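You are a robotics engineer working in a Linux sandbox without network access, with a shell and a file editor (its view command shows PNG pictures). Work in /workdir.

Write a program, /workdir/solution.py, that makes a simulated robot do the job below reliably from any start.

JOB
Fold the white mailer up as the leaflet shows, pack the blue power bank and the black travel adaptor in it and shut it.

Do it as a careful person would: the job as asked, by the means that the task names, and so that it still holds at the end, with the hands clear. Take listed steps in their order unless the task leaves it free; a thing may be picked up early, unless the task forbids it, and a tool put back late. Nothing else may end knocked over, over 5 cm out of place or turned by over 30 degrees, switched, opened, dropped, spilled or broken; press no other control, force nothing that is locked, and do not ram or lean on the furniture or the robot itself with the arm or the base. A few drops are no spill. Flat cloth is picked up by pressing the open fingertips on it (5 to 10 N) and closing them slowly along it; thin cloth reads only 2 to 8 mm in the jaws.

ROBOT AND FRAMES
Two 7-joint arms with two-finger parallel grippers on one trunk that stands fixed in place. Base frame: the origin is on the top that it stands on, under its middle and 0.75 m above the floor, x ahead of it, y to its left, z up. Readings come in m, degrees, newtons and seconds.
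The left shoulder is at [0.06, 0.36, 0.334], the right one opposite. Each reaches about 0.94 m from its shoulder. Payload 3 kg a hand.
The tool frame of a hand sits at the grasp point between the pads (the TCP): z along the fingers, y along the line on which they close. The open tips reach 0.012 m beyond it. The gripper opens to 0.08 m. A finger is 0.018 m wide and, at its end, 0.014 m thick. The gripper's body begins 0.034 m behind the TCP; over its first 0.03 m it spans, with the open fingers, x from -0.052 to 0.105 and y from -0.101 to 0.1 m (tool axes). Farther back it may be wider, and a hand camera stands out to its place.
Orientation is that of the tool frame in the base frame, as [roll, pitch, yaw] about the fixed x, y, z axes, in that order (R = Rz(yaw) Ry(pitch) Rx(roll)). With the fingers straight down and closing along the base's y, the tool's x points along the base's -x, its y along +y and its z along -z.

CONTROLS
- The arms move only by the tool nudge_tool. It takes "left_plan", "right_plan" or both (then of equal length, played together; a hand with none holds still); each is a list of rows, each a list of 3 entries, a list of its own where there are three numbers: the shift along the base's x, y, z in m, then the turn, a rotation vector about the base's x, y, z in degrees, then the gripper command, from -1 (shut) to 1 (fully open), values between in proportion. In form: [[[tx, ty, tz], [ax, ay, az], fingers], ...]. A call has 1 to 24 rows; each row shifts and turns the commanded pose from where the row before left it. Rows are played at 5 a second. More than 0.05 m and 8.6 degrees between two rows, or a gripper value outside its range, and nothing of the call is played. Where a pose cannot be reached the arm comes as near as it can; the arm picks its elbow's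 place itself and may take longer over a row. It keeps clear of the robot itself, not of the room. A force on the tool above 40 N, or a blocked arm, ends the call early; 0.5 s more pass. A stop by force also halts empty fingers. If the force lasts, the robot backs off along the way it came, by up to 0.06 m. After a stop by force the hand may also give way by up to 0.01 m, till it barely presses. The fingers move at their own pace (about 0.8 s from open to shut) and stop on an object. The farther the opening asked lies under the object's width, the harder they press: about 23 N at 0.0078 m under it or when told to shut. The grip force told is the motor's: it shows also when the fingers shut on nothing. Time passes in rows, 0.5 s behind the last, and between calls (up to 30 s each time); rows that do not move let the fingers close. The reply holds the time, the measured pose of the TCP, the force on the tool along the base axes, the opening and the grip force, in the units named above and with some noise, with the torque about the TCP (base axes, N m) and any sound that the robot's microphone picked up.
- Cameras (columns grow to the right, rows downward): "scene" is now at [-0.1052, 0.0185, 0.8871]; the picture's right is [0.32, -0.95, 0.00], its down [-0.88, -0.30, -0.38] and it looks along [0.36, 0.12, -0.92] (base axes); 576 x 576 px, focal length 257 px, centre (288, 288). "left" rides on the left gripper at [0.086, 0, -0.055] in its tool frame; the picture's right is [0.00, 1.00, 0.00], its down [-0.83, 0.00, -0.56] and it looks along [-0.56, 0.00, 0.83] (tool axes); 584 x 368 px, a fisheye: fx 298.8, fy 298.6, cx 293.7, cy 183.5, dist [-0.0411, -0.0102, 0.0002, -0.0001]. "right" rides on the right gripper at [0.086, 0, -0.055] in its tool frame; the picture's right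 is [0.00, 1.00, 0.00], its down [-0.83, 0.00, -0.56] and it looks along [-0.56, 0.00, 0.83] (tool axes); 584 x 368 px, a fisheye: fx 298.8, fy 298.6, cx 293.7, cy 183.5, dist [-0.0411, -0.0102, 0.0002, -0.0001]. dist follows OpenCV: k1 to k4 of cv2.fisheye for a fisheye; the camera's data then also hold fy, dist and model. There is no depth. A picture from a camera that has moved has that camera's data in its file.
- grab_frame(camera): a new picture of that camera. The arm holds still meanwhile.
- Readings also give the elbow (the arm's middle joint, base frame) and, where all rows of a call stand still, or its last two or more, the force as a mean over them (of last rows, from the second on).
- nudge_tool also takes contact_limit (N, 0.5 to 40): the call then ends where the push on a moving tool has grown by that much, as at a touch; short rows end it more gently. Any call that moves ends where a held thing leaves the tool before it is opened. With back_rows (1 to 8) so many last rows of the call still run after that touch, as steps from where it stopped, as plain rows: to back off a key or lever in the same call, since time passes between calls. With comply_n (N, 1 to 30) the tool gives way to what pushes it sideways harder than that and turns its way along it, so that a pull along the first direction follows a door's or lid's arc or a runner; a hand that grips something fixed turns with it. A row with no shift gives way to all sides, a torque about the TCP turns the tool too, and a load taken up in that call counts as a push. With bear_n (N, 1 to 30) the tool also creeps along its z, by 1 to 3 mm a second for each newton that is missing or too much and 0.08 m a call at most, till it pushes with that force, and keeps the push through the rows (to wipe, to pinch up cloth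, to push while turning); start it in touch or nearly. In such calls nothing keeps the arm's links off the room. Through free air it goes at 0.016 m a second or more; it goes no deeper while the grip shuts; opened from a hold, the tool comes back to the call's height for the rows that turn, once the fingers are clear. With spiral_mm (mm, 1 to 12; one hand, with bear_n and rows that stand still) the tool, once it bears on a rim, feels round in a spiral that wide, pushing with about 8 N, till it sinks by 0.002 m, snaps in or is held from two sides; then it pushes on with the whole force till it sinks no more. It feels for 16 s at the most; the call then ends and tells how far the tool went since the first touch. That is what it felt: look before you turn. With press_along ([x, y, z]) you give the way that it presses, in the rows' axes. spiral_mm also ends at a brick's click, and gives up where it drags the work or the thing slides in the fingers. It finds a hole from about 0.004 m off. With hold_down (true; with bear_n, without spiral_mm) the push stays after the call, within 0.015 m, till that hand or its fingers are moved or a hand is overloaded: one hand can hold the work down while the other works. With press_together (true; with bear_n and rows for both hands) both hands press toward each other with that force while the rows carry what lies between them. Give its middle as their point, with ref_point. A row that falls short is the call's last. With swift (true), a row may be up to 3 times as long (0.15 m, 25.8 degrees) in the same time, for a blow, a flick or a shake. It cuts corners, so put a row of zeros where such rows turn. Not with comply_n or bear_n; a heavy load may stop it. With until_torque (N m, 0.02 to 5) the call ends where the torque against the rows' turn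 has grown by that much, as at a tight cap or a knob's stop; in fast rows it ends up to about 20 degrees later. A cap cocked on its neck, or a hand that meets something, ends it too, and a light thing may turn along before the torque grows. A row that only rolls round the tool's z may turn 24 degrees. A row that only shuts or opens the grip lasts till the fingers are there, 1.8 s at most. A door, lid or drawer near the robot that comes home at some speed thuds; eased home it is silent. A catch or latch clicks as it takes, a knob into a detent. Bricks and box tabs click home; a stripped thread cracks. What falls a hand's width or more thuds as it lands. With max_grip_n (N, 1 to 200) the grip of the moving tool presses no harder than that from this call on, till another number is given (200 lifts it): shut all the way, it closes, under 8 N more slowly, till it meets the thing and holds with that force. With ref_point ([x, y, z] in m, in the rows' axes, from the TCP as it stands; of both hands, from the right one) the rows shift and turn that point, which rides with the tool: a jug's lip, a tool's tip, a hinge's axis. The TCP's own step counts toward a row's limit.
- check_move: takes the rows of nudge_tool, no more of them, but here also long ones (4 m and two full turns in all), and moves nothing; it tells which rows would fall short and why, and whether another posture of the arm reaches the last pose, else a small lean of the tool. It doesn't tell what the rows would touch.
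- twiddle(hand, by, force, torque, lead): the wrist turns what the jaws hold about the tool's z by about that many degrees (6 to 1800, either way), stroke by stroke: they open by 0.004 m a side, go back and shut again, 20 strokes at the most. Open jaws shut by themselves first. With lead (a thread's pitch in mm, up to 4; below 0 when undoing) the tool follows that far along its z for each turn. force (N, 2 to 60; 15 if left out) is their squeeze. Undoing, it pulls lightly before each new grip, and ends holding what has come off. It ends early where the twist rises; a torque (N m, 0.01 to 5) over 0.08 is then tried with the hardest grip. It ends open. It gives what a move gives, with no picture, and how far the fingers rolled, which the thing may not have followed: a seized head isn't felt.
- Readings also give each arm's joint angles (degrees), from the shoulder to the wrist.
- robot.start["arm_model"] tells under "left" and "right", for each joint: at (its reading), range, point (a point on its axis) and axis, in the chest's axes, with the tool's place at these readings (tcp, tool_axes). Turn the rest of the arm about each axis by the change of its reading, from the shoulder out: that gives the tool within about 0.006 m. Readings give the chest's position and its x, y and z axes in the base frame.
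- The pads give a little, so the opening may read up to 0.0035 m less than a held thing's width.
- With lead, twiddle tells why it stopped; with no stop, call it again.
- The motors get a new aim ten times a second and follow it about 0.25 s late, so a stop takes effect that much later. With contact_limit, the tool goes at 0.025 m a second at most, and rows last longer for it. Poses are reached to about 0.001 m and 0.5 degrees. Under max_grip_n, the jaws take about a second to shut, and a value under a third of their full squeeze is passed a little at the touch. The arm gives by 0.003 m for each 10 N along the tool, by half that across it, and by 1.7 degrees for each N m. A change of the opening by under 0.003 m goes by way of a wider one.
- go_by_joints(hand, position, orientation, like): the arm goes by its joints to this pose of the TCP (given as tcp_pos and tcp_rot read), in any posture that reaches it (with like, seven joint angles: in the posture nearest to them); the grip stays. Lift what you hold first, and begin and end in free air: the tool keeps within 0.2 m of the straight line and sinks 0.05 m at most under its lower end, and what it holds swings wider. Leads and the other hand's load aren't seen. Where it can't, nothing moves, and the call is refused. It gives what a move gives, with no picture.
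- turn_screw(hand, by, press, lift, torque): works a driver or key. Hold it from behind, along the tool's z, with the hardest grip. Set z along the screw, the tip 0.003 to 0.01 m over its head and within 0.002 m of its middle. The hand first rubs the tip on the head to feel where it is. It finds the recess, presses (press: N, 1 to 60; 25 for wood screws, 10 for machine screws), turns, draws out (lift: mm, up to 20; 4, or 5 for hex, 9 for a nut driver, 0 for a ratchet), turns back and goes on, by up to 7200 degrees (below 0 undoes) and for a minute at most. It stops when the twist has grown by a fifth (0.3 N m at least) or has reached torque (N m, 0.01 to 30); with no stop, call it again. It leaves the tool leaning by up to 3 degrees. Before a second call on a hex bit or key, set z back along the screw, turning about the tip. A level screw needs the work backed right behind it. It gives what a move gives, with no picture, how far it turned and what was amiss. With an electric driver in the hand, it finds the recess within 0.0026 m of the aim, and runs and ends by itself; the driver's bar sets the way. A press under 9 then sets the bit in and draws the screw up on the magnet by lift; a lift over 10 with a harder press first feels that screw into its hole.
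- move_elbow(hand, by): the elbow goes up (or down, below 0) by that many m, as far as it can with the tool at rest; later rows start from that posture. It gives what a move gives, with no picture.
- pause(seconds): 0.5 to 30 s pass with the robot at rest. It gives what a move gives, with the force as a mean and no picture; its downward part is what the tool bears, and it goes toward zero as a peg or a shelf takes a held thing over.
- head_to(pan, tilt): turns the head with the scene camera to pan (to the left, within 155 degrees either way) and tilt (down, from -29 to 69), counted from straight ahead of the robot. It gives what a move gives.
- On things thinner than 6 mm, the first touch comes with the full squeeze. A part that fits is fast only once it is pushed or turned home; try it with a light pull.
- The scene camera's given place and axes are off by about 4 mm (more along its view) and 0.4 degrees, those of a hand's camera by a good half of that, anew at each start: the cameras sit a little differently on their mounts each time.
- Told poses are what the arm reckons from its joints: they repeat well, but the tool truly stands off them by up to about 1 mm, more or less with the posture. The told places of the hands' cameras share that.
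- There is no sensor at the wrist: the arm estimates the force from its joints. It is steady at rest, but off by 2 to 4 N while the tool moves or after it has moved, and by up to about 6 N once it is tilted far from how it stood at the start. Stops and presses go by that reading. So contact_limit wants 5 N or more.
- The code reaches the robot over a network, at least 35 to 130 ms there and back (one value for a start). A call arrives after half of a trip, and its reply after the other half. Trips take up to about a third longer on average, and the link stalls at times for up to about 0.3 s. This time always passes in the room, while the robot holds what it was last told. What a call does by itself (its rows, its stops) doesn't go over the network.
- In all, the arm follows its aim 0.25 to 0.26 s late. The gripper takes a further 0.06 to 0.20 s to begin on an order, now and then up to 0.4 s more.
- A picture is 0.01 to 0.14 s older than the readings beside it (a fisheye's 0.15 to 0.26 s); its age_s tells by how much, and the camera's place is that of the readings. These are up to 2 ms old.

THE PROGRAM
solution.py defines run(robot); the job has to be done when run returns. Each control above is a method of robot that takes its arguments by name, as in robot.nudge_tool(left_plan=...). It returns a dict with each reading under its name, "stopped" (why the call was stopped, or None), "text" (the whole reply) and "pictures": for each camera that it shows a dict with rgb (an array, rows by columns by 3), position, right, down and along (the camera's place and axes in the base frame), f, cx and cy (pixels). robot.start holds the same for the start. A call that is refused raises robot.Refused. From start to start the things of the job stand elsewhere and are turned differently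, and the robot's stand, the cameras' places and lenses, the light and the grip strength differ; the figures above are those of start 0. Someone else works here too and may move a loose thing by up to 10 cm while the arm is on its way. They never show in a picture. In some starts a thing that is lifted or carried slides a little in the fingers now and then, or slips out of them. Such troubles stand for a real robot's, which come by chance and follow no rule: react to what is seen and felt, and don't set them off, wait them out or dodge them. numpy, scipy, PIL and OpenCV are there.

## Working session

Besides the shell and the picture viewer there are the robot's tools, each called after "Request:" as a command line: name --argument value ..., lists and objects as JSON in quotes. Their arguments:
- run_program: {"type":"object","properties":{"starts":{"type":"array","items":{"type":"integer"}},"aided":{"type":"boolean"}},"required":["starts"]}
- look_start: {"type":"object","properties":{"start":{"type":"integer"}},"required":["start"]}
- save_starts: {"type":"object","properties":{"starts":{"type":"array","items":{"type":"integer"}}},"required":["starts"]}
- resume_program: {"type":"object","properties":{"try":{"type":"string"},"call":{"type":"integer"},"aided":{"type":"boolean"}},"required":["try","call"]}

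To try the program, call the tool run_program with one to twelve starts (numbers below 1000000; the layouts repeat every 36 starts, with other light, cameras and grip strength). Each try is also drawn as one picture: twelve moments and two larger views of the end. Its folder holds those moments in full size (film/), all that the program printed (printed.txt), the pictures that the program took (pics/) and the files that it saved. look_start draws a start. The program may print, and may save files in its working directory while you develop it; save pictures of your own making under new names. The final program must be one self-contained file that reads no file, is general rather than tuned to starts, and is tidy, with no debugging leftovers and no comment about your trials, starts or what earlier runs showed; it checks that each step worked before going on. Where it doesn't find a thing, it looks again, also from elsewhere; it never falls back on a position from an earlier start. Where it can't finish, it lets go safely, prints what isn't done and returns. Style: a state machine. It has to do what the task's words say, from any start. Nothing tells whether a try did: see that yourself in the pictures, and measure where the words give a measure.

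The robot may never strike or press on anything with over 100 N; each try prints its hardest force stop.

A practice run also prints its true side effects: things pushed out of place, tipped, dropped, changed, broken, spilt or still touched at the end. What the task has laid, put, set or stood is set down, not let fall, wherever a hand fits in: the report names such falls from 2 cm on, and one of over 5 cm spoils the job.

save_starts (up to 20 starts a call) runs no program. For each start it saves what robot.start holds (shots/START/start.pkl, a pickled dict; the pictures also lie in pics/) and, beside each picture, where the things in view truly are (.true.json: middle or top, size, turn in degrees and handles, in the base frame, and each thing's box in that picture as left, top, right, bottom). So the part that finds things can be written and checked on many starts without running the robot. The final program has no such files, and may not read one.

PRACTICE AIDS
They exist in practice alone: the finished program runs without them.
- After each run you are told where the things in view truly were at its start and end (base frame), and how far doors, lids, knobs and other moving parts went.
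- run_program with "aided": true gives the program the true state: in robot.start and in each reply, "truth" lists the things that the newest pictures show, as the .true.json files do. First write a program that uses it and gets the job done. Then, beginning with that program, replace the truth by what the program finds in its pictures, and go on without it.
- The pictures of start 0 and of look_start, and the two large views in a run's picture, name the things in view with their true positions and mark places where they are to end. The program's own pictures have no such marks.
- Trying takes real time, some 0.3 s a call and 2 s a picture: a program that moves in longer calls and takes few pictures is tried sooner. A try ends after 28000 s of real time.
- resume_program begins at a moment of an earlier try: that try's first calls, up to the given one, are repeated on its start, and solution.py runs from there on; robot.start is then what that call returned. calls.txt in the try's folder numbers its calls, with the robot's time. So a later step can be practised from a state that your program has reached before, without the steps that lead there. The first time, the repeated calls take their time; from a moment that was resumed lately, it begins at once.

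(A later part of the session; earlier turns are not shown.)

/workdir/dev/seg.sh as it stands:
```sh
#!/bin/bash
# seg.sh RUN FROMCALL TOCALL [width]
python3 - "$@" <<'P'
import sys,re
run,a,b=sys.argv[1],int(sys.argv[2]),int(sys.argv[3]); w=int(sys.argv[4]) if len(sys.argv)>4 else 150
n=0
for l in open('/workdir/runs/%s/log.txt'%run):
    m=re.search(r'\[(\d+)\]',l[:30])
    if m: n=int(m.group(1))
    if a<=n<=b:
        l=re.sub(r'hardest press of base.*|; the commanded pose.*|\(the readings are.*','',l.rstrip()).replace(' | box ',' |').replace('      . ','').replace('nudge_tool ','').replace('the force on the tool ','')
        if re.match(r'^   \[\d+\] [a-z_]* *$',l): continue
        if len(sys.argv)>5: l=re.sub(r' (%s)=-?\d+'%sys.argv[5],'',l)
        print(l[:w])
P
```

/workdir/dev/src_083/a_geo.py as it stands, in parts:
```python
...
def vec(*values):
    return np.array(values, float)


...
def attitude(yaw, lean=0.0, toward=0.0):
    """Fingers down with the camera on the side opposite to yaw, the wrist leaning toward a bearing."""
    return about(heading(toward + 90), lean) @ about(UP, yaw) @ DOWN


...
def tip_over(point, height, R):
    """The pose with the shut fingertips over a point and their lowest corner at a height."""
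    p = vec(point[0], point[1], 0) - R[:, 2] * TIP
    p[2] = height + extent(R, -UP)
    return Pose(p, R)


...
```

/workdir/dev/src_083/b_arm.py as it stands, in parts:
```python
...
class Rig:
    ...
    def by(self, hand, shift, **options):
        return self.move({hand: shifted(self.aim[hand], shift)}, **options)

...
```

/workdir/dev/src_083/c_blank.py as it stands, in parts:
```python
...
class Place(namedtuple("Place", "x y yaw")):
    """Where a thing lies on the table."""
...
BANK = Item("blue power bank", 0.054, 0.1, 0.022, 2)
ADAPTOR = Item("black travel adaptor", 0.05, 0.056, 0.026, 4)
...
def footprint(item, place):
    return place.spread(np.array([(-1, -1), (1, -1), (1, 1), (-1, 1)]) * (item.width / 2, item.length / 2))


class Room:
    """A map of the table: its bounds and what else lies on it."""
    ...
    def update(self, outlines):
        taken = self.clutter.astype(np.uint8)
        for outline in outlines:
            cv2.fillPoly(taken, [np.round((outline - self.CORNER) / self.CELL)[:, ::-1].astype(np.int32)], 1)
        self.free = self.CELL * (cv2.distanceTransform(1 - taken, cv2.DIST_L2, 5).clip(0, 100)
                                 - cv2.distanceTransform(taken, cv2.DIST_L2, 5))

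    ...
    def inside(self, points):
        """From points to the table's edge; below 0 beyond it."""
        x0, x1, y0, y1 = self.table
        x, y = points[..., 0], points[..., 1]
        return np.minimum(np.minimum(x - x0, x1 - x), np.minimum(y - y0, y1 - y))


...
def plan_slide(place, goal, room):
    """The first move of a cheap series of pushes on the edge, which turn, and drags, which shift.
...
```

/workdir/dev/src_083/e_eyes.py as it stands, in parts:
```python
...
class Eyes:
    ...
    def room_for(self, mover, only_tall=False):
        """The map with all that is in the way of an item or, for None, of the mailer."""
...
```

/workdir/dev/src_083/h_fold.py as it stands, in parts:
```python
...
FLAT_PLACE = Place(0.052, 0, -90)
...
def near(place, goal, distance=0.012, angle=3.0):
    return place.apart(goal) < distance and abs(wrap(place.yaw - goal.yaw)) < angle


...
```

```bash
cd /workdir; cat dev/src/c_blank.py dev/src/g_slide.py
```

```text
# ---------------------------------------------------------------------------- the blank and the room

# The mailer's frame: X along the front wall, Y from the middle of the bottom toward the lid.
CARD = 0.003
HALF_OUTLINE = np.array([
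    (0.012, -0.134), (0.090, -0.134), (0.090, -0.132), (0.121, -0.130), (0.146, -0.116), (0.146, -0.0628),
    (0.166, -0.0628), (0.166, -0.0588), (0.243, -0.056), (0.243, 0.056), (0.166, 0.0588), (0.166, 0.0628),
    (0.146, 0.0628), (0.146, 0.116), (0.121, 0.130), (0.090, 0.132), (0.082, 0.137), (0.093, 0.138), (0.105, 0.144),
    (0.121, 0.157), (0.133, 0.170), (0.145, 0.187), (0.145, 0.224), (0.082, 0.246), (0.082, 0.253), (0.0765, 0.253),
    (0.0765, 0.298), (0.071, 0.312), (0.057, 0.318)])
OUTLINE = np.vstack([HALF_OUTLINE, HALF_OUTLINE[::-1] * (-1, 1)])
MIDDLE = vec(0, 0.061)
LID_HINGE = vec(0.063, 0.074)  # Y and height, once the walls stand.


class Place(namedtuple("Place", "x y yaw")):
    """Where a thing lies on the table."""

    def at(self, X=0.0, Y=0.0, z=0.0):
        return vec(self.x, self.y, z) + X * heading(self.yaw) + Y * heading(self.yaw + 90)

    def spread(self, points):
        return turned(points, self.yaw) + (self.x, self.y)

    def moved(self, shift):
        return Place(self.x + shift[0], self.y + shift[1], self.yaw)

    def apart(self, other):
        return math.hypot(self.x - other.x, self.y - other.y)


Item = namedtuple("Item", "name width length height ways")  # ways: from how many sides it can be gripped
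BANK = Item("blue power bank", 0.054, 0.1, 0.022, 2)
ADAPTOR = Item("black travel adaptor", 0.05, 0.056, 0.026, 4)
ITEMS = (BANK, ADAPTOR)
Shape = namedtuple("Shape", "place angles")


def footprint(item, place):
    return place.spread(np.array([(-1, -1), (1, -1), (1, 1), (-1, 1)]) * (item.width / 2, item.length / 2))


class Room:
    """A map of the table: its bounds and what else lies on it."""

    CELL = 0.01
    CORNER = vec(-0.6, -1.2)
    SHAPE = (150, 240)

    def __init__(self, table, clutter):
        self.table = table
        self.clutter = clutter
        self.amid_clutter = cv2.erode(clutter.astype(np.uint8), np.ones((7, 7), np.uint8))
        self.update([])

    @classmethod
    def cells(cls):
        return np.stack(np.indices(cls.SHAPE), -1) * cls.CELL + cls.CORNER

    def update(self, outlines):
        taken = self.clutter.astype(np.uint8)
        for outline in outlines:
            cv2.fillPoly(taken, [np.round((outline - self.CORNER) / self.CELL)[:, ::-1].astype(np.int32)], 1)
        self.free = self.CELL * (cv2.distanceTransform(1 - taken, cv2.DIST_L2, 5).clip(0, 100)
                                 - cv2.distanceTransform(taken, cv2.DIST_L2, 5))

    def walls(self):
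        """The lowest and the highest x and y that the arms may take up: a wall may stand at the table's far edges."""
        x0, x1, y0, y1 = self.table
        return vec(-1, min(y0, -0.55)), vec(max(x1, 0.72) - 0.005, y1)

    def index(self, points):
        index = np.clip(np.round((points[..., :2] - self.CORNER) / self.CELL), 0, np.array(self.SHAPE) - 1).astype(int)
        return index[..., 0], index[..., 1]

    def distance(self, points):
        """From points to the nearest thing on the table."""
        return self.free[self.index(points)]

    def littered(self, point):
        return self.amid_clutter[self.index(point)]

    def inside(self, points):
        """From points to the table's edge; below 0 beyond it."""
        x0, x1, y0, y1 = self.table
        x, y = points[..., 0], points[..., 1]
        return np.minimum(np.minimum(x - x0, x1 - x), np.minimum(y - y0, y1 - y))


# ---------------------------------------------------------------------------- planning how the flat blank slides

GYRATION = 0.15
PUSH_LENGTHS = vec(0.008, 0.016, 0.026, 0.04, 0.06, 0.08, 0.105, 0.13, 0.16, 0.19, 0.22, 0.25)
RIM = OUTLINE[[3, 4, 8, 9, 21, 22, 27, 28]]
RIM = np.vstack([RIM, RIM * (-1, 1), [(0, -0.134), (0, 0.318), (0.243, 0), (-0.243, 0)]]) - MIDDLE
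Pushes = namedtuple("Pushes", "way turn shift tip")


def edge_pushes():
    """For seats of a fingertip round the blank and lengths of a push: how the blank and the tip move."""
    seats = []
    for a, b, count in (((0.035, -0.134), (0.095, -0.134), 3), ((0.146, -0.101), (0.146, -0.095), 1),
                        ((0.185, -0.058), (0.22, -0.057), 2), ((0.243, -0.035), (0.243, 0.035), 3),
                        ((0.22, 0.057), (0.185, 0.058), 2), ((0.146, 0.095), (0.146, 0.101), 1),
                        ((0.145, 0.205), (0.145, 0.21), 1), ((0.125, 0.231), (0.115, 0.2345), 1),
                        ((0.0765, 0.285), (0.0765, 0.29), 1), ((0.04, 0.318), (0.0, 0.318), 2)):
        inward = heading(bearing(np.subtract(b, a)) + 90)[:2]
        seats += [(point - 0.012 * inward, inward, (-14, 0, 14)) for point in np.linspace(a, b, count)]
    for point, way, spread in (((0.158, -0.075), 135, 50), ((0.158, 0.075), -135, 50), ((0.127, 0.143), -174, 50),
                               ((0.089, 0.256), -145, 40)):
        seats.append((vec(*point), heading(way)[:2], np.linspace(-spread, spread, 5)))
    seats += [(point * (-1, 1), way * (-1, 1), slants) for point, way, slants in seats if point[0] > 1e-6]
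    seat, way, force = np.array([(point - MIDDLE, way, turned(way, slant))
                                 for point, way, slants in seats for slant in slants]).transpose(1, 0, 2)
    spin = (seat[:, 0] * force[:, 1] - seat[:, 1] * force[:, 0]) / GYRATION ** 2
    spin[np.abs(spin) < 1e-3] = 1e-3
    speed = np.linalg.norm(force + spin[:, None] * turned(seat, 90), axis=1)
    turn = np.degrees((spin / speed)[:, None] * PUSH_LENGTHS)
    pole = (turned(force, 90) / spin[:, None])[:, None]
    shift = pole - turned(pole, turn)
    tip = np.concatenate([(seat - 0.03 * way)[:, None], seat[:, None], shift + turned(seat[:, None], turn)], 1)
    return Pushes(way, turn, shift, tip)


PUSHES = edge_pushes()


def within_reach(hand, points, room):
    """Where an upright hand can work on the table."""
    radius = np.linalg.norm(points - FOOT[hand][:2], axis=-1)
    x, outward = points[..., 0], points[..., 1] * SIDE[hand]
    return ((radius > 0.32) & (radius < 0.72) & (x > np.where(outward > 0.15, 0.2, 0.15)) & (outward > -0.16)
            & (outward < 0.62) & (room.distance(points) > 0.035))


def plan_slide(place, goal, room):
    """The first move of a cheap series of pushes on the edge, which turn, and drags, which shift.

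    Gives (None, shift, None) for a drag and (hand, path of the fingertip, bearing of its way in) for a push.
    """
    def middle(p):
        return np.r_[p.spread(MIDDLE), p.yaw]

    def risk(states):
        rim = states[:, None, :2] + turned(RIM[None], states[:, 2:])
        hit = np.maximum(0.02 - room.distance(rim).min(1), 0)
        overhang = np.maximum(-room.inside(rim).min(1) - 0.08, 0)
        return (hit / 0.015) ** 2 + (overhang / 0.04) ** 2

    start, end = middle(place), middle(goal)
    askew, way = abs(wrap(start[2] - end[2])), end[:2] - start[:2]
    if askew < 2 or askew < min(45, 250 * np.linalg.norm(way)) and risk(np.linspace(start, end, 4)[1:]).max() < 0.5:
        return None, way, None
    spots = np.array([(x, y) for x in np.arange(0.11, 0.26, 0.035) for y in np.arange(-0.16, 0.17, 0.08)] + [end[:2]])
    states, cost, first = start[None], np.zeros(1), None
    best_cost, best_move = math.inf, None
    for _ in range(8):
        tips = states[:, None, None, :2] + turned(PUSHES.tip[None], states[:, 2][:, None, None])
        left, right = (np.logical_and.accumulate(within_reach(hand, tips, room), 2)[:, :, 2:] for hand in HANDS)
        i, j, k = np.nonzero(left | right)
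        pushed = np.c_[states[i, :2] + turned(PUSHES.shift[j, k], states[i, 2]), states[i, 2] + PUSHES.turn[j, k]]
        risks = np.zeros(left.shape)
        risks[i, j, k] = risk(pushed)
        push_cost = cost[i] + 1 + np.maximum.accumulate(risks, 2)[i, j, k] + 0.6 * (PUSH_LENGTHS[k] / 0.25) ** 2
        use_right = right[i, j, k] & (~left[i, j, k] | (tips[i, j, 1, 1] + tips[i, j, k + 2, 1] > 0))
        m, n = np.indices((len(states), len(spots))).reshape(2, -1)
        dragged = np.c_[spots[n], states[m, 2]]
        way = np.linalg.norm((dragged - states[m])[:, :2], axis=1)
        drag_cost = (cost[m] + 0.7 + way / 0.1 + np.maximum(risk(dragged), risk((dragged + states[m]) / 2))
                     + 10 * (way < 0.02))
        first = np.vstack([np.c_[j, k, use_right], np.c_[n, n * 0 - 1, n * 0]]) if first is None else first[np.r_[i, m]]
        states, cost = np.vstack([pushed, dragged]), np.r_[push_cost, drag_cost]
        askew = np.abs(wrap(states[:, 2] - end[2]))
        remainder = np.linalg.norm((states - end)[:, :2], axis=1) / 0.1
        total = cost + remainder + np.where(askew < 3.4, askew / 3.4, 50 + askew / 3)
        if total.min() < best_cost:
            best_cost, best_move = total.min(), first[total.argmin()]
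        order = np.argsort(cost + 0.7 * remainder + askew / 17)[:3000]
        distinct = np.unique(np.round(states[order] / (0.03, 0.04, 11.5)).astype(int), axis=0, return_index=True)[1]
        keep = order[np.sort(distinct)[:30]]
        states, cost, first = states[keep], cost[keep], first[keep]
        if cost.min() + 1 > best_cost:
            break
    j, k, hand = best_move
    if k < 0:
        return None, spots[j] - start[:2], None
    return HANDS[hand], start[:2] + turned(PUSHES.tip[j, :k + 3], place.yaw), bearing(PUSHES.way[j]) + place.yaw


# ---------------------------------------------------------------------------- sliding the flat blank

DRAG_SPOTS = np.array([(X, Y) for X in np.arange(-0.2, 0.21, 0.025) for Y in np.arange(-0.105, 0.29, 0.025)
                       if cv2.pointPolygonTest(OUTLINE.astype(np.float32), (X, Y), True) > 0.02])


class Slider:
    """Shifts and turns the blank on the table with a shut hand."""

    def __init__(self, rig, eyes):
        self.rig, self.eyes = rig, eyes

    def come_down(self, hand, pose):
        rig = self.rig
        rig.rest(OTHER[hand])
        rig.hover(hand, pose, 0)
        rig.descend({hand: pose}, 0.004)

    def push(self, hand, path, way_in):
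        rig = self.rig
        ends = (path[0], path[len(path) // 2], path[-1])
        turn = wrap(bearing(path[-1] - path[-2]) - bearing(path[2] - path[1])) if len(path) > 3 else 0

        def poses(yaw, points):
            return [tip_over(point, 0.0008, attitude(yaw + turn * share))
                    for point, share in zip(points, np.linspace(0, 1, len(points)))]

        def comfort(yaw):
            return min(rig.ease(hand, pose) for pose in poses(yaw, ends)) - abs(wrap(yaw)) / 1000

        way = poses(max((way_in + quarter for quarter in (0, 90, 180, 270)), key=comfort), path)
        self.come_down(hand, way[0])
        rig.move({hand: way[0]}, step=0.002)
        rig.move({hand: way}, step=0.009)
        away = path[-2] - path[-1]
        rig.by(hand, np.r_[0.004 * away / np.linalg.norm(away), 0.003])
        rig.leave(hand)

    def drag_pose(self, spots, shift):
        """The first of the spots that a hand, on a corner of its fingertip, can take along the shift."""
        best = (-math.inf, None, None)
        for rank, spot in enumerate(spots):
            for hand in sorted(HANDS, key=lambda name: -(spot[1] + shift[1] / 2) * SIDE[name]):
                outward = bearing(spot + shift / 2 - FOOT[hand])
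                for toward in (outward / 2, 0, outward):
                    pose = tip_over(spot, CARD, attitude(toward + 30 * SIDE[hand], 22, toward))
                    ease = min(self.rig.ease(hand, place) for place in (pose, shifted(pose, shift), above(hand, pose, HOVER)))
                    best = max(best, (min(ease, 0.5) - 0.01 * rank, hand, pose), key=lambda option: option[0])
                    if ease >= 0.5:
                        return hand, pose
        if best[0] < 0:
            raise Trouble("no hand reaches the mailer")
        return best[1:]

    def drag(self, place, shift):
        """Drags from a spot in line with the blank's middle, so that it turns little."""
        rig, room = self.rig, self.eyes.room
        shift = vec(shift[0], shift[1], 0)
        shift *= min(1.03, 0.24 / np.linalg.norm(shift))
        spots = place.spread(DRAG_SPOTS)
        arm = spots - place.spread(MIDDLE)
        aside = np.abs(arm[:, 0] * shift[1] - arm[:, 1] * shift[0]) / np.linalg.norm(shift)
        usable = np.all([(room.inside(points) > 0.02) & (points[:, 0] > 0.125)
                         & (np.linalg.norm(points - FOOT[hand][:2], axis=1) > 0.24)
                         for points in (spots, spots + shift[:2]) for hand in HANDS], 0)
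        order = np.argsort(3 * aside + np.linalg.norm(arm, axis=1) + 10 * ~usable)[:16]
        hand, pose = self.drag_pose([np.r_[spot, 0] for spot in spots[order]], shift)
        self.come_down(hand, pose)
        if rig.move({hand: shifted(pose, -0.003 * UP)}, step=0.0015):
            rig.by(hand, shift, step=0.006)
        rig.leave(hand)
        self.eyes.expect(place.moved(shift))

    def slide(self, place, goal):
        """One push or drag that takes the blank toward its goal."""
        hand, path, way_in = plan_slide(place, goal, self.eyes.room_for(None))
        if hand:
            self.push(hand, path, way_in)
        else:
            self.drag(place, path)
```

View /workdir/runs/083_start103/film.png

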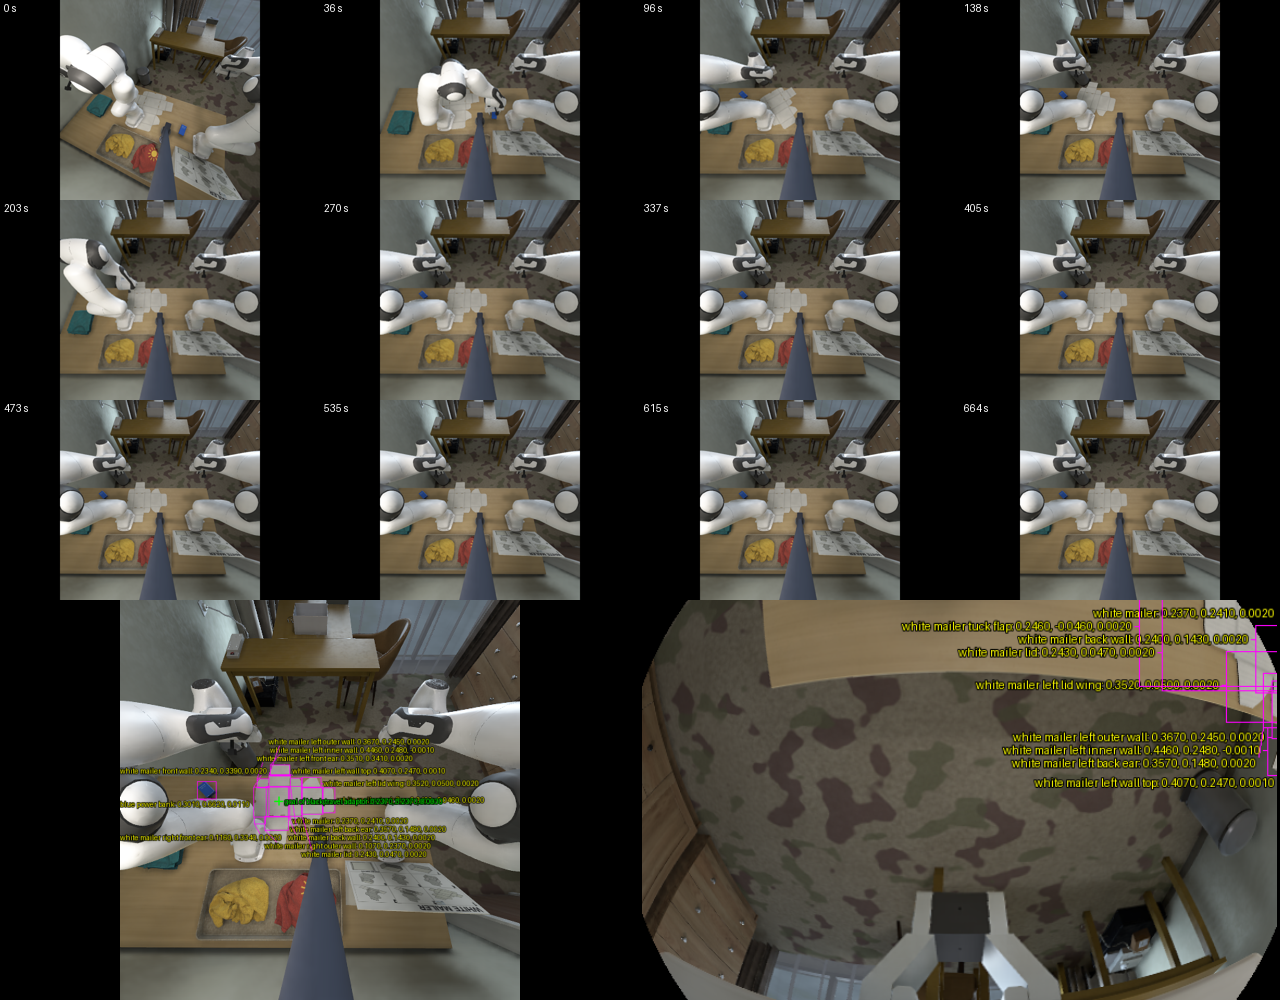

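```bash
cd /workdir; cat > tmp/t103.py <<'E'
import sys, pickle, glob
src=''.join(open(f).read() for f in sorted(glob.glob('/workdir/dev/src/*.py')))
exec(src)
room=Room(vec(-0.435,0.405,-0.565,0.985), np.zeros(Room.SHAPE,bool))
room.update([footprint(BANK,Place(0.301,0.662,140)),footprint(ADAPTOR,Place(0.156,0.593,172))])
print(plan_slide(Place(0.242,0.240,-179.5),FLAT_PLACE,room))
E
python3 tmp/t103.py; dev/seg.sh 083_start103 103 109 200; grep -n "def room_for" -A14 dev/src/e_eyes.py; cat dev/tpush.py | head -60
```

```text
('left', array([[0.52668372, 0.27748573],
       [0.49668486, 0.27722393],
       [0.49150495, 0.28332033],
       [0.48619605, 0.28930474],
       [0.47938222, 0.29662361],
       [0.46951989, 0.30655898],
       [0.45480242, 0.32009786],
       [0.4393835 , 0.33283213],
       [0.41919053, 0.34756347],
       [0.39806021, 0.36091553]]), -179.5)
[103] blank t=192 0.242,0.240,-179.5 err -0.0,-0.3,-0.2
[109]   push t=206 |242,240,-179
== lay_out [109] t=206
74:    def room_for(self, mover, only_tall=False):
75-        """The map with all that is in the way of an item or, for None, of the mailer."""
76-        outlines = [footprint(item, place) for item, place in self.places.items() if item != mover]
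77-        if mover and self.shape.angles["front"] > 45:
78-            outlines.append(self.shape.place.spread(FOLDED_OUTLINE))
79-        elif mover and not only_tall:
80-            outlines.append(self.shape.place.spread(OUTLINE))
81-        self.room.update(outlines)
82-        return self.room
83-
84-    # ------------------------------------------------------------------------ the items
85-
86-    def forget(self, item):
87-        self.places.pop(item, None)
88-
import os,glob,time
os.chdir('/workdir/tmp')
for f in ('lib','kin','fold','push'): exec(open(f'/workdir/dev/{f}.py').read())
import cv2
m=cv2.moments((OUTLINE*1000).astype('f4')); print('centroid',m['m10']/m['m00'],m['m01']/m['m00'],len(PUSH['seat']))
rng=np.random.default_rng(0)
for s in range(36):
    T={}
    for f in glob.glob(f'/workdir/shots/{s}/pics/*.true.json'):
        d=json.load(open(f)); d=d['things'] if isinstance(d,dict) else d
        for t in d: T[t['name']]=t
    t=T['white mailer']; pose=V(*t['centre'][:2],math.radians(t['yaw']))
    room=Room('C' if s==1 else 'B' if s in (3,9,24,27) else 'A',[T[n]['centre'][:2] for n in ('blue power bank','black travel adaptor') if abs(T[n]['centre'][1])>0.5]); goal=V(0.06,0,-np.pi/2); o=''; t0=time.time()
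    for n in range(20):
        e=pose-goal
        if abs(e[0])<0.012 and abs(e[1])<0.02 and abs(wrap(e[2]))<0.06: break
        p=plan_slide(pose,goal,room)
        if p is None: o+=' NONE'; break
        if 'shift' in p:
            L=np.linalg.norm(p['shift']); pose=pose+np.r_[p['shift']*min(1,0.16/L)*rng.uniform(0.85,1.15),rng.normal()*L*0.4]; o+=f" d{L*100:.0f}"; continue
        d=p['after']-pose; L=PUSH['length'][p['k']]; pose=p['after']+rng.normal(size=3)*V(1,1,5)*(0.002+0.04*L); o+=f" {p['hand'][0]}{np.degrees(d[2]):.0f}/{p['cost']:.0f}"
    print(s,n,o,f'{time.time()-t0:.1f}s')
```

```bash
cd /workdir; cat dev/src/e_eyes.py; cat dev/src/f_items.py
```

```text
# ---------------------------------------------------------------------------- looking

CAMERAS = ("scene",) + HANDS
FOLDED_OUTLINE = np.array([(-0.095, -0.065), (0.095, -0.065), (0.095, 0.19), (-0.095, 0.19)])
# Places and turns of the left hand, mirrored for the right, from which the cameras take in the whole table.
LOOKOUTS = ((0.42, 0.36, 0.3, 0), (0.42, 0.45, 0.33, 110), (0.36, 0.2, 0.33, -90), (0.42, 0.2, 0.33, -150),
            (0.4, 0.4, 0.38, 60), (0.36, 0.55, 0.3, 30))
MAILER_LOOKOUTS = ((0.31, 0.15, 0.29, -90), (0.38, 0.2, 0.34, -120), (0.3, 0.16, 0.36, -60))


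def lookout(hand, x, y, z, yaw):
    return above(hand, Pose(vec(x, y * SIDE[hand], 0), attitude(yaw * SIDE[hand])), z)


class Eyes:
    """Takes the pictures and remembers where the things are."""

    def __init__(self, rig):
        self.rig = rig
        self.mounts = {camera: np.zeros(6) for camera in CAMERAS}
        self.woods = {camera: np.zeros(3) for camera in CAMERAS}
        self.room = None
        self.shape = None
        self.places = {}
        self.doubted = []
        self.views = []
        self.looked = None
        self.fast = []

    def view(self, camera, picture):
        arms = {hand: (self.rig.joints(hand), self.rig.pose(hand), self.rig.gap(hand)) for hand in HANDS}
        return View(camera, picture, arms, self.mounts[camera], self.woods[camera])

    def shoot(self, *cameras):
        self.rig.dwell(0.5)
        return [self.view(camera, self.rig.call("grab_frame", camera=camera)["pictures"][camera]) for camera in cameras]

    def look_from(self, x, y, z, yaw, middle=0.0, cameras=CAMERAS):
        self.rig.opening.update(left=OPEN, right=OPEN)
        self.rig.move({hand: self.rig.aim[hand] for hand in HANDS})
        self.rig.spread({hand: lookout(hand, x, y + middle * SIDE[hand], z, yaw) for hand in HANDS})
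        return self.shoot(*cameras)

    def survey(self):
        """Maps the table and finds the three things."""
        rig = self.rig
        views = [self.view(camera, picture) for camera, picture in rig.robot.start["pictures"].items()
                 if rig.reading is rig.robot.start]
        rig.call("head_to", pan=0, tilt=69)
        views += self.look_from(*LOOKOUTS[1]) + self.look_from(*LOOKOUTS[2])
        self.read_room(views)
        rig.walls = self.room.walls()

    def read_room(self, views):
        for camera in CAMERAS:
            self.woods[camera][:] = wood_colour([view for view in views if view.camera == camera])
        colours, seen = top_view(views)
        table = find_table(colours, seen)
        self.room = Room(table, np.zeros(Room.SHAPE, bool))
        if not self.read_blank(views[-3:]):
            self.blank()
        self.read_mounts(views)
        feet = np.vstack([FOOT_BALLS, POST[:1]])
        robot = (np.linalg.norm(Room.cells()[..., None, :] - feet[:, :2], axis=-1) < feet[:, 3] + 0.02).any(-1)
        for _ in range(2):
            self.room.clutter[:] = False
            self.room.update([self.shape.place.spread(OUTLINE)] + [footprint(*pair) for pair in self.places.items()])
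            self.room = Room(table, find_clutter(colours, seen, self.room, robot | (self.room.free < 0.03)))
            for item in ITEMS:
                self.read_item(item, views)

    def room_for(self, mover, only_tall=False):
        """The map with all that is in the way of an item or, for None, of the mailer."""
        outlines = [footprint(item, place) for item, place in self.places.items() if item != mover]
        if mover and self.shape.angles["front"] > 45:
            outlines.append(self.shape.place.spread(FOLDED_OUTLINE))
        elif mover and not only_tall:
            outlines.append(self.shape.place.spread(OUTLINE))
        self.room.update(outlines)
        return self.room

    # ------------------------------------------------------------------------ the items

    def forget(self, item):
        self.places.pop(item, None)

    def doubt(self, item, place):
        """Searches pass over a place that has led to nothing, till one of them finds no other."""
        self.forget(item)
        self.doubted.append(place)

    def read_item(self, item, views, known=None):
        """Notes the likeliest place of an item: near a known one, else anywhere within the arms' range."""
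        def plausible(place):
            if known:
                return place.apart(known) < 0.15
            return place.x > -0.13 and all(place.apart(spot) > 0.03 for spot in self.doubted)

        place = next(filter(plausible, find_item(item, views, self.room)), None)
        if place:
            self.places[item] = place

    def item(self, item):
        """Where an item lies; it is searched for if that is not known."""
        for where in LOOKOUTS:
            if item not in self.places:
                self.read_item(item, self.look_from(*where))
        if item not in self.places:
            self.doubted.clear()
            raise Trouble("the %s is not to be seen" % item.name)
        return self.places[item]

    def item_near(self, item, place, hand):
        """Where a hand's camera sees an item, turned as little as may be against the place given."""
        self.forget(item)
        self.read_item(item, self.shoot(hand), place)
        if item not in self.places:
            self.doubt(item, place)
            raise Trouble("the %s is not where it was" % item.name)
        seen = self.places[item]
        return seen._replace(yaw=place.yaw + wrap(item.ways * (seen.yaw - place.yaw)) / item.ways)

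    def packed(self):
        """The items that the last look shows inside the mailer, with their X in it."""
        return {item: X for item, X in find_packed(self.views, self.shape.place).items() if item not in self.places}

    # ------------------------------------------------------------------------ the mailer

    def expect(self, place):
        self.shape = self.shape._replace(place=place)

    def read_blank(self, views):
        place, share = find_blank(views, self.room)
        if share > 0.6:
            self.shape = Shape(place, FLAT)
        return share > 0.6

    def blank(self):
        """The flat blank's place, wherever it lies; items that show elsewhere than they lay are noted, too."""
        self.rig.rest(*HANDS)
        views = self.shoot("scene")
        if not self.read_blank(views) and not any(self.read_blank(self.look_from(*where)) for where in LOOKOUTS[2:]):
            raise Trouble("the mailer is not to be seen")
        for item, known in self.places.items():
            self.read_item(item, views, known)
            if self.places[item].apart(known) < 0.02:
                self.places[item] = known
        return self.shape.place

    def read_mounts(self, views):
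        refine(views, as_state(self.shape), (6, 4, 3, 2, 2), cameras=CAMERAS)

    def calibrate(self):
        """Finds how the cameras sit on their mounts, from pictures of the flat blank from all sides."""
        views = self.look_from(*MAILER_LOOKOUTS[0])
        for hand in HANDS:
            self.rig.rest(OTHER[hand])
            for where in ((0.25, 0.03, 0.27, -180), (0.2, 0.03, 0.27, -10)):
                self.rig.travel(hand, lookout(hand, *where))
                views += self.shoot(hand)
        self.read_mounts(views)

    def read_shape(self, views, sought):
        state, share = find_shape(views, as_state(self.shape), [name for name in sought if name not in self.fast])
        if share > 0.6:
            self.shape = as_shape(state)
        return share > 0.6

    def look(self):
        """The mailer's place and the angles of its creases."""
        if self.looked is not self.rig.reading:
            middle = float(np.clip(self.shape.place.y, -0.1, 0.1))
            for where in MAILER_LOOKOUTS:
                self.views = self.look_from(*where, middle)
                if self.read_shape(self.views, NAMES[1:]):
                    break
            else:
                raise Trouble("the mailer is not to be made out")
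            self.looked = self.rig.reading
        return self.shape

    def look_at_lid(self):
        """The lid's slope, with one more picture from low behind the mailer, where a gap shows best."""
        box = self.look().place
        self.rig.rest("right")
        pose = tip_over(box.at(-0.02, 0.1), 0.11, attitude(box.yaw - 90, 38, box.yaw + 90))
        self.rig.hover("left", pose, OPEN)
        self.rig.must({"left": pose})
        slope = find_lid(self.shoot("left")[0], box)
        self.rig.leave("left")
        return slope

    def glance(self, hand):
        """The mailer's shape while the other hand holds its front and back walls up and this one works on its side."""
        self.shape = self.shape._replace(angles={**self.shape.angles, "front": 87, "back": 87})
        if not self.read_shape(self.shoot("scene", hand), of(hand, SIDE_PARTS)):
            raise Trouble("the mailer is not to be made out")
        return self.shape

    def confirm(self, hand):
        if not self.still_there(self.shoot(hand)):
            raise Trouble("the mailer lies elsewhere now")

    def still_there(self, views):
        return still_there(views, as_state(self.shape))


# ---------------------------------------------------------------------------- handling the two items

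Grasp = namedtuple("Grasp", "hand R")
ASIDE = 0.42  # An item that far to the side is clear of the folding.


def in_the_way(item, place):
    return (footprint(item, place)[:, 1] * np.sign(place.y)).min() < (0.345 if place.y > 0 else 0.315)


class Handler:
    """Picks the items up and sets them down."""

    def __init__(self, rig, eyes):
        self.rig, self.eyes = rig, eyes

    def grasps(self, item, place, leans=(0,), skews=(0,)):
        """The grasps on two flat sides that the arms reach with ease, the most upright first."""
        options = []
        for hand in HANDS:
            radius = np.linalg.norm(place.at() - FOOT[hand])
            for turn in range(90, 450, 360 // item.ways):
                for skew in skews:
                    for lean in leans:
                        yaw = place.yaw + turn + skew
                        if radius < 0.75:
                            options.append((lean + 1.5 * abs(skew) + 25 * (radius > 0.45) - turn % 180 / 90,
                                            Grasp(hand, attitude(yaw, lean, yaw))))
        for _, grasp in sorted(options, key=lambda option: option[0]):
            if self.rig.can_work(grasp.hand, tip_over(place.at(), 0.004, grasp.R)):
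                yield grasp

    def parking(self, item, grasp):
        """The pose that sets an item down at the side of the table, where an upright hand gets it again; or None."""
        rig, room, hand = self.rig, self.eyes.room_for(item), grasp.hand
        start = polar(hand, tip_over(self.eyes.places[item].at(), 0.03, grasp.R))

        def wrist_is_free(pose):
            wrist = balls(hand, posture(hand, pose))[WRIST_BALLS]
            return ((room.distance(wrist) > wrist[:, 3]) | (wrist[:, 2] - wrist[:, 3] > 0.28)).all()

        def way_is_free(pose):
            return all(rig.ease(hand, from_polar(hand, values)) > -0.3 for values in np.linspace(start, polar(hand, pose), 5)[1:-1])

        spots = Room.cells()[::2, ::2].reshape(-1, 2)
        radius = np.linalg.norm(spots - FOOT[hand][:2], axis=1)
        margin = np.minimum(room.distance(spots) - 0.02, room.inside(spots))
        cost = np.abs(radius - 0.38) + 4 * np.maximum(0.09 - margin, 0)
        usable = np.flatnonzero((margin > 0.06) & (radius > 0.345) & (radius < 0.6) & (spots[:, 0] > 0.1)
                                & (spots[:, 1] * SIDE[hand] > ASIDE))
        lean = math.degrees(math.acos(min(1, -grasp.R[2, 2])))
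        cramped = None
        for spot in spots[usable[np.argsort(cost[usable])[:20]]]:
            for yaw in (bearing(spot - FOOT[hand][:2]), 90 * SIDE[hand], 0, -40 * SIDE[hand]):
                pose = tip_over(spot, 0.004, attitude(yaw, lean, yaw))
                if rig.ease(hand, pose) > 0.3 and rig.can_work(hand, tip_over(spot, 0.004, attitude(yaw))) and way_is_free(pose):
                    if wrist_is_free(pose):
                        return pose
                    cramped = cramped or pose
        return cramped

    def draw_out(self, item, place):
        """Drags an item that no grasp reaches away from the nearer arm's foot, by a fingertip on its top."""
        rig = self.rig
        nearer = min(HANDS, key=lambda name: np.linalg.norm(place.at() - FOOT[name]))
        outward = bearing(place.at() - FOOT[nearer])
        way = 0.07 * heading(outward * 0.4)
        for hand, lean, share in itertools.product((nearer, OTHER[nearer]), (25, 35, 45, 58), (1, 0.7, 0.4, 0)):
            start = tip_over(place.at(), item.height, attitude(share * outward, lean, share * outward))
            if rig.can_work(hand, start, shifted(start, way)):
                rig.rest(OTHER[hand])
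                rig.hover(hand, start, 0)
                rig.descend({hand: start}, 0.004)
                rig.by(hand, -0.0065 * UP, step=0.0015)
                rig.by(hand, way, step=0.005)
                rig.leave(hand)
                self.eyes.item_near(item, place.moved(way), hand)
                return
        self.eyes.doubt(item, place)
        raise Trouble("the %s is out of reach" % item.name)

    def holds(self, grasp):
        return 0.043 < self.rig.gap(grasp.hand) < 0.067

    def check_grip(self, item, grasp):
        if not self.holds(grasp):
            self.eyes.forget(item)
            raise Trouble("the %s slipped out of the fingers" % item.name)

    def pick(self, item, place, grasp, height):
        """Grips an item with the fingertips at a height and lifts it a little; gives the pose of the grip."""
        rig, hand = self.rig, grasp.hand
        over = tip_over(place.at(), item.height + 0.06, grasp.R)
        rig.rest(OTHER[hand])
        rig.hover(hand, over, OPEN)
        rig.descend({hand: over}, 0)
        seen = self.eyes.item_near(item, place, hand)
        if seen.apart(place) > 0.02 or abs(seen.yaw - place.yaw) > 12:
            raise Trouble("the %s lies elsewhere now" % item.name)
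        R = about(UP, seen.yaw - place.yaw) @ grasp.R
        rig.must({hand: tip_over(seen.at(), item.height + 0.01, R)}, step=0.025)
        if rig.feel(hand, tip_over(seen.at(), height, R), step=0.004, limit=8):
            raise Trouble("a finger came down on the %s" % item.name)
        rig.grip(hand, 0, max_grip_n=200)
        if not (self.holds(grasp) and rig.by(hand, 0.02 * UP, step=0.01) and self.holds(grasp)):
            self.set_down(grasp, tip_over(seen.at(), height, R))
            raise Trouble("the fingers did not get the %s" % item.name)
        return tip_over(seen.at(), height, R)

    def carry(self, item, grasp, goal, low):
        """Takes an item round the arm's foot, low and over the table, so that a slip does no harm."""
        rig, room, hand = self.rig, self.eyes.room_for(item, only_tall=True), grasp.hand
        way = np.linspace(polar(hand, rig.aim[hand]), polar(hand, goal), 21)
        for values in way[1:-1]:
            while values[1] > 0.245 and room.inside(FOOT[hand] + values[1] * heading(values[0])) < 0.045:
                values[1] -= 0.005
            values[5] = max(values[5], 170 * (0.31 - values[1]))
        near_things = room.distance(np.array([from_polar(hand, values).p for values in way])) < 0.11
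        way[:, 2] = low + TIP + np.where(np.convolve(near_things, np.ones(3), "same") > 0, 0.09, 0.02)
        rig.must({hand: [from_polar(hand, values) for values in way]}, step=0.025)
        self.check_grip(item, grasp)

    def set_down(self, grasp, pose):
        rig, hand = self.rig, grasp.hand
        rig.move({hand: shifted(pose, 0.015 * UP)}, step=0.015)
        rig.feel(hand, shifted(pose, -0.002 * UP), step=0.003, limit=7)
        rig.grip(hand, OPEN)
        rig.leave(hand, over=0.04)

    def take(self, item, place, grasp, height, onward):
        """Picks an item up and goes on with it; if that fails, what the fingers still hold is put back."""
        origin = self.pick(item, place, grasp, height)
        try:
            onward()
        except Trouble:
            if self.holds(grasp):
                self.carry(item, grasp, origin, height)
                self.set_down(grasp, origin)
            raise

    def put_aside(self, item):
        place = self.eyes.item(item)
        for grasp in self.grasps(item, place, (0, 14, 28, 40), (0, -15, 15)):
            goal = self.parking(item, grasp)
            if goal:
                self.take(item, place, grasp, 0.004, lambda: self.carry(item, grasp, goal, 0.004))
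                self.set_down(grasp, goal)
                self.eyes.item_near(item, Place(*goal.p[:2], bearing(goal.R[:, 1])), grasp.hand)
                return
        self.draw_out(item, place)

    def pack(self, item, box, X):
        """Lowers an item into the mailer till the hand's body meets the rim, a finger's width over the bottom."""
        rig, place, height = self.rig, self.eyes.item(item), 0.012
        grasp = next(self.grasps(item, place), None)
        if grasp is None:
            self.put_aside(item)
            return
        hand, R = grasp.hand, attitude(box.yaw + 90)
        beside, over = (tip_over(point, 0.09 + height, R) for point in (box.at(-SIDE[hand] * 0.16, 0.01), box.at(X, 0.004)))

        def put_in():
            self.carry(item, grasp, beside, height)
            rig.must({hand: [beside, over]}, step=0.025)
            self.check_grip(item, grasp)
            if rig.feel(hand, tip_over(box.at(X, 0.004), 0.038, R), step=0.008, limit=8) and rig.pose(hand).p[2] > 0.075:
                rig.must({hand: [over, beside]}, step=0.02)
                raise Trouble("the %s met the rim" % item.name)

        self.take(item, place, grasp, height, put_in)
        rig.feel(hand, tip_over(box.at(X, 0.004), 0.028, R))
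        rig.grip(hand, rig.gap(hand) + 0.008)
        rig.dwell(1)
        rig.leave(hand, over=0.06)
        self.eyes.forget(item)
```

```bash
cd /workdir; python3 - <<'E'
import re
p='dev/src/c_blank.py'; s=open(p).read()
s=s.replace('''def plan_slide(place, goal, room):
    """The first move of a cheap series of pushes on the edge, which turn, and drags, which shift.

    Gives''','''def plan_slide(place, goal, room, futile):
    """The first move of a cheap series of pushes on the edge, which turn, and drags, which shift.

    No push begins near one of the futile points.
    Gives''')
s=s.replace('''        i, j, k = np.nonzero(left | right)
''','''        fresh = (np.linalg.norm(tips[:, :, 1, None] - np.reshape(futile, (-1, 2)), axis=-1) > 0.05).all(-1)
        i, j, k = np.nonzero((left | right) & fresh[..., None])
''')
open(p,'w').write(s)
p='dev/src/g_slide.py'; s=open(p).read()
s=s.replace('''        self.rig, self.eyes = rig, eyes

    def come_down''','''        self.rig, self.eyes = rig, eyes
        self.last_push = None
        self.futile = []

    def come_down''')
s=s.replace('''        def poses(yaw, points):
            return [tip_over(point, 0.0008, attitude(yaw + turn * share))
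''','''        def level(point):
            """Just over the table; lower beyond its edge, where the card droops."""
            return 0.0008 + np.clip(0.3 * (self.eyes.room.inside(point) + 0.03), -0.007, 0)

        def poses(yaw, points):
            return [tip_over(point, level(point), attitude(yaw + turn * share))
''')
s=s.replace('''        rig.by(hand, np.r_[0.004 * away / np.linalg.norm(away), 0.003])''','''        rig.by(hand, np.r_[0.004 * away / np.linalg.norm(away), 0.003])''')
s=s.replace('''        hand, path, way_in = plan_slide(place, goal, self.eyes.room_for(None))
        if hand:
''','''        if self.last_push and near(place, self.last_push[0], 0.003, 0.8):
            self.futile = self.futile[-2:] + [self.last_push[1]]
        hand, path, way_in = plan_slide(place, goal, self.eyes.room_for(None), self.futile)
        self.last_push = hand and (place, path[1])
        if hand:
''')
open(p,'w').write(s)
E
grep -n "def near" -A4 dev/src/*.py; sed -i 's/FLAT_PLACE,room))/FLAT_PLACE,room,[])); print(plan_slide(Place(0.242,0.240,-179.5),FLAT_PLACE,room,[vec(0.4967,0.277)]))/' tmp/t103.py; python3 tmp/t103.py
for s in 100 102 104 105 106 107 116 119 125 112 110; do echo "$s: $(grep -h '^== ' runs/083_start$s/log.txt | awk '{print $2}' | uniq -c | awk '{printf "%s:%s ",$2,$1}') PERR=$(grep -c PERR runs/083_start$s/log.txt) $(grep -h '  table' runs/083_start$s/log.txt|head -1)"; done
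```

```text
dev/src/h_fold.py:44:def near(place, goal, distance=0.012, angle=3.0):
dev/src/h_fold.py-45-    return place.apart(goal) < distance and abs(wrap(place.yaw - goal.yaw)) < angle
dev/src/h_fold.py-46-
dev/src/h_fold.py-47-
dev/src/h_fold.py-48-class Flap(namedtuple("Flap", "hinge outward length R")):
('left', array([[0.52668372, 0.27748573],
       [0.49668486, 0.27722393],
       [0.49150495, 0.28332033],
       [0.48619605, 0.28930474],
       [0.47938222, 0.29662361],
       [0.46951989, 0.30655898],
       [0.45480242, 0.32009786],
       [0.4393835 , 0.33283213],
       [0.41919053, 0.34756347],
       [0.39806021, 0.36091553]]), -179.5)
('left', array([[0.46405487, 0.14295121],
       [0.46293642, 0.17293035],
       [0.46225313, 0.18090091],
       [0.46137338, 0.18885219],
       [0.45999824, 0.19875679],
       [0.45756128, 0.21254195],
       [0.45305281, 0.23202391],
       [0.44735175, 0.25119084],
       [0.43858181, 0.27459551],
       [0.4280348 , 0.29725496]]), -267.86342295838324)
100: survey:1 clear:2 lay_out:12 tuck:2 wings:3 back:2 front:3 left_ears:2 right_ears:3 right_side:2 left_side:2 pack:4 lid:3  PERR=0   table [-0.435  0.405 -0.565  0.985]
102: survey:1 clear:2 lay_out:12 tuck:2 wings:3 back:2 front:3 left_ears:2 right_ears:3 right_side:2 left_side:2 pack:3 lid:3  PERR=0   table [-0.435  0.405 -0.465  1.085]
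104: survey:1 clear:2 lay_out:11 tuck:2 wings:3 back:2 front:3 left_ears:2 right_ears:3 right_side:2 left_side:2 pack:4 lid:3  PERR=0   table [-0.435  0.405 -0.465  1.085]
105: survey:1 clear:2 lay_out:13 tuck:2 wings:3 back:2 front:3 left_ears:2 right_ears:3 right_side:2 left_side:2 pack:4 lid:3  PERR=0   table [-0.435  0.405 -0.575  0.975]
106: survey:1 clear:2 lay_out:11 tuck:2 wings:3 back:2 front:3 left_ears:2 right_ears:3 right_side:2 left_side:2 pack:4 lid:3  PERR=0   table [-0.435  0.405 -0.565  0.985]
107: survey:1 clear:4 lay_out:17 tuck:2 wings:3 back:2 front:3 left_ears:2 right_ears:3 right_side:2 left_side:2 pack:4 lid:3  PERR=0   table [-0.435  0.405 -0.515  1.035]
116: survey:1 clear:2 lay_out:13 tuck:2 wings:3 back:2 front:3 left_ears:2 right_ears:3 right_side:2 left_side:2 pack:4 lid:3  PERR=0   table [-0.435  0.405 -0.565  0.985]
119: survey:1 clear:2 lay_out:13 tuck:2 wings:5 back:2 front:3 left_ears:2 right_ears:3 right_side:2 left_side:2 pack:4 lid:3  PERR=0   table [-0.435  0.405 -0.465  1.085]
125: survey:1 clear:2 lay_out:16 tuck:2 wings:3 back:2 front:3 left_ears:2 right_ears:3 right_side:2 left_side:2 pack:4 lid:3  PERR=0   table [-0.485  0.355 -0.565  0.985]
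112: survey:1 clear:2 lay_out:13 tuck:2 wings:3 back:2 front:3 left_ears:2 right_ears:3 right_side:2 left_side:2 pack:5 lid:3  PERR=0   table [-0.435  0.405 -0.575  0.975]
110: survey:1 clear:2 lay_out:13 tuck:2 wings:3 back:2 front:3 left_ears:2 right_ears:3 right_side:2 left_side:2 pack:4 lid:3  PERR=0   table [-0.435  0.405 -0.515  1.035]
```

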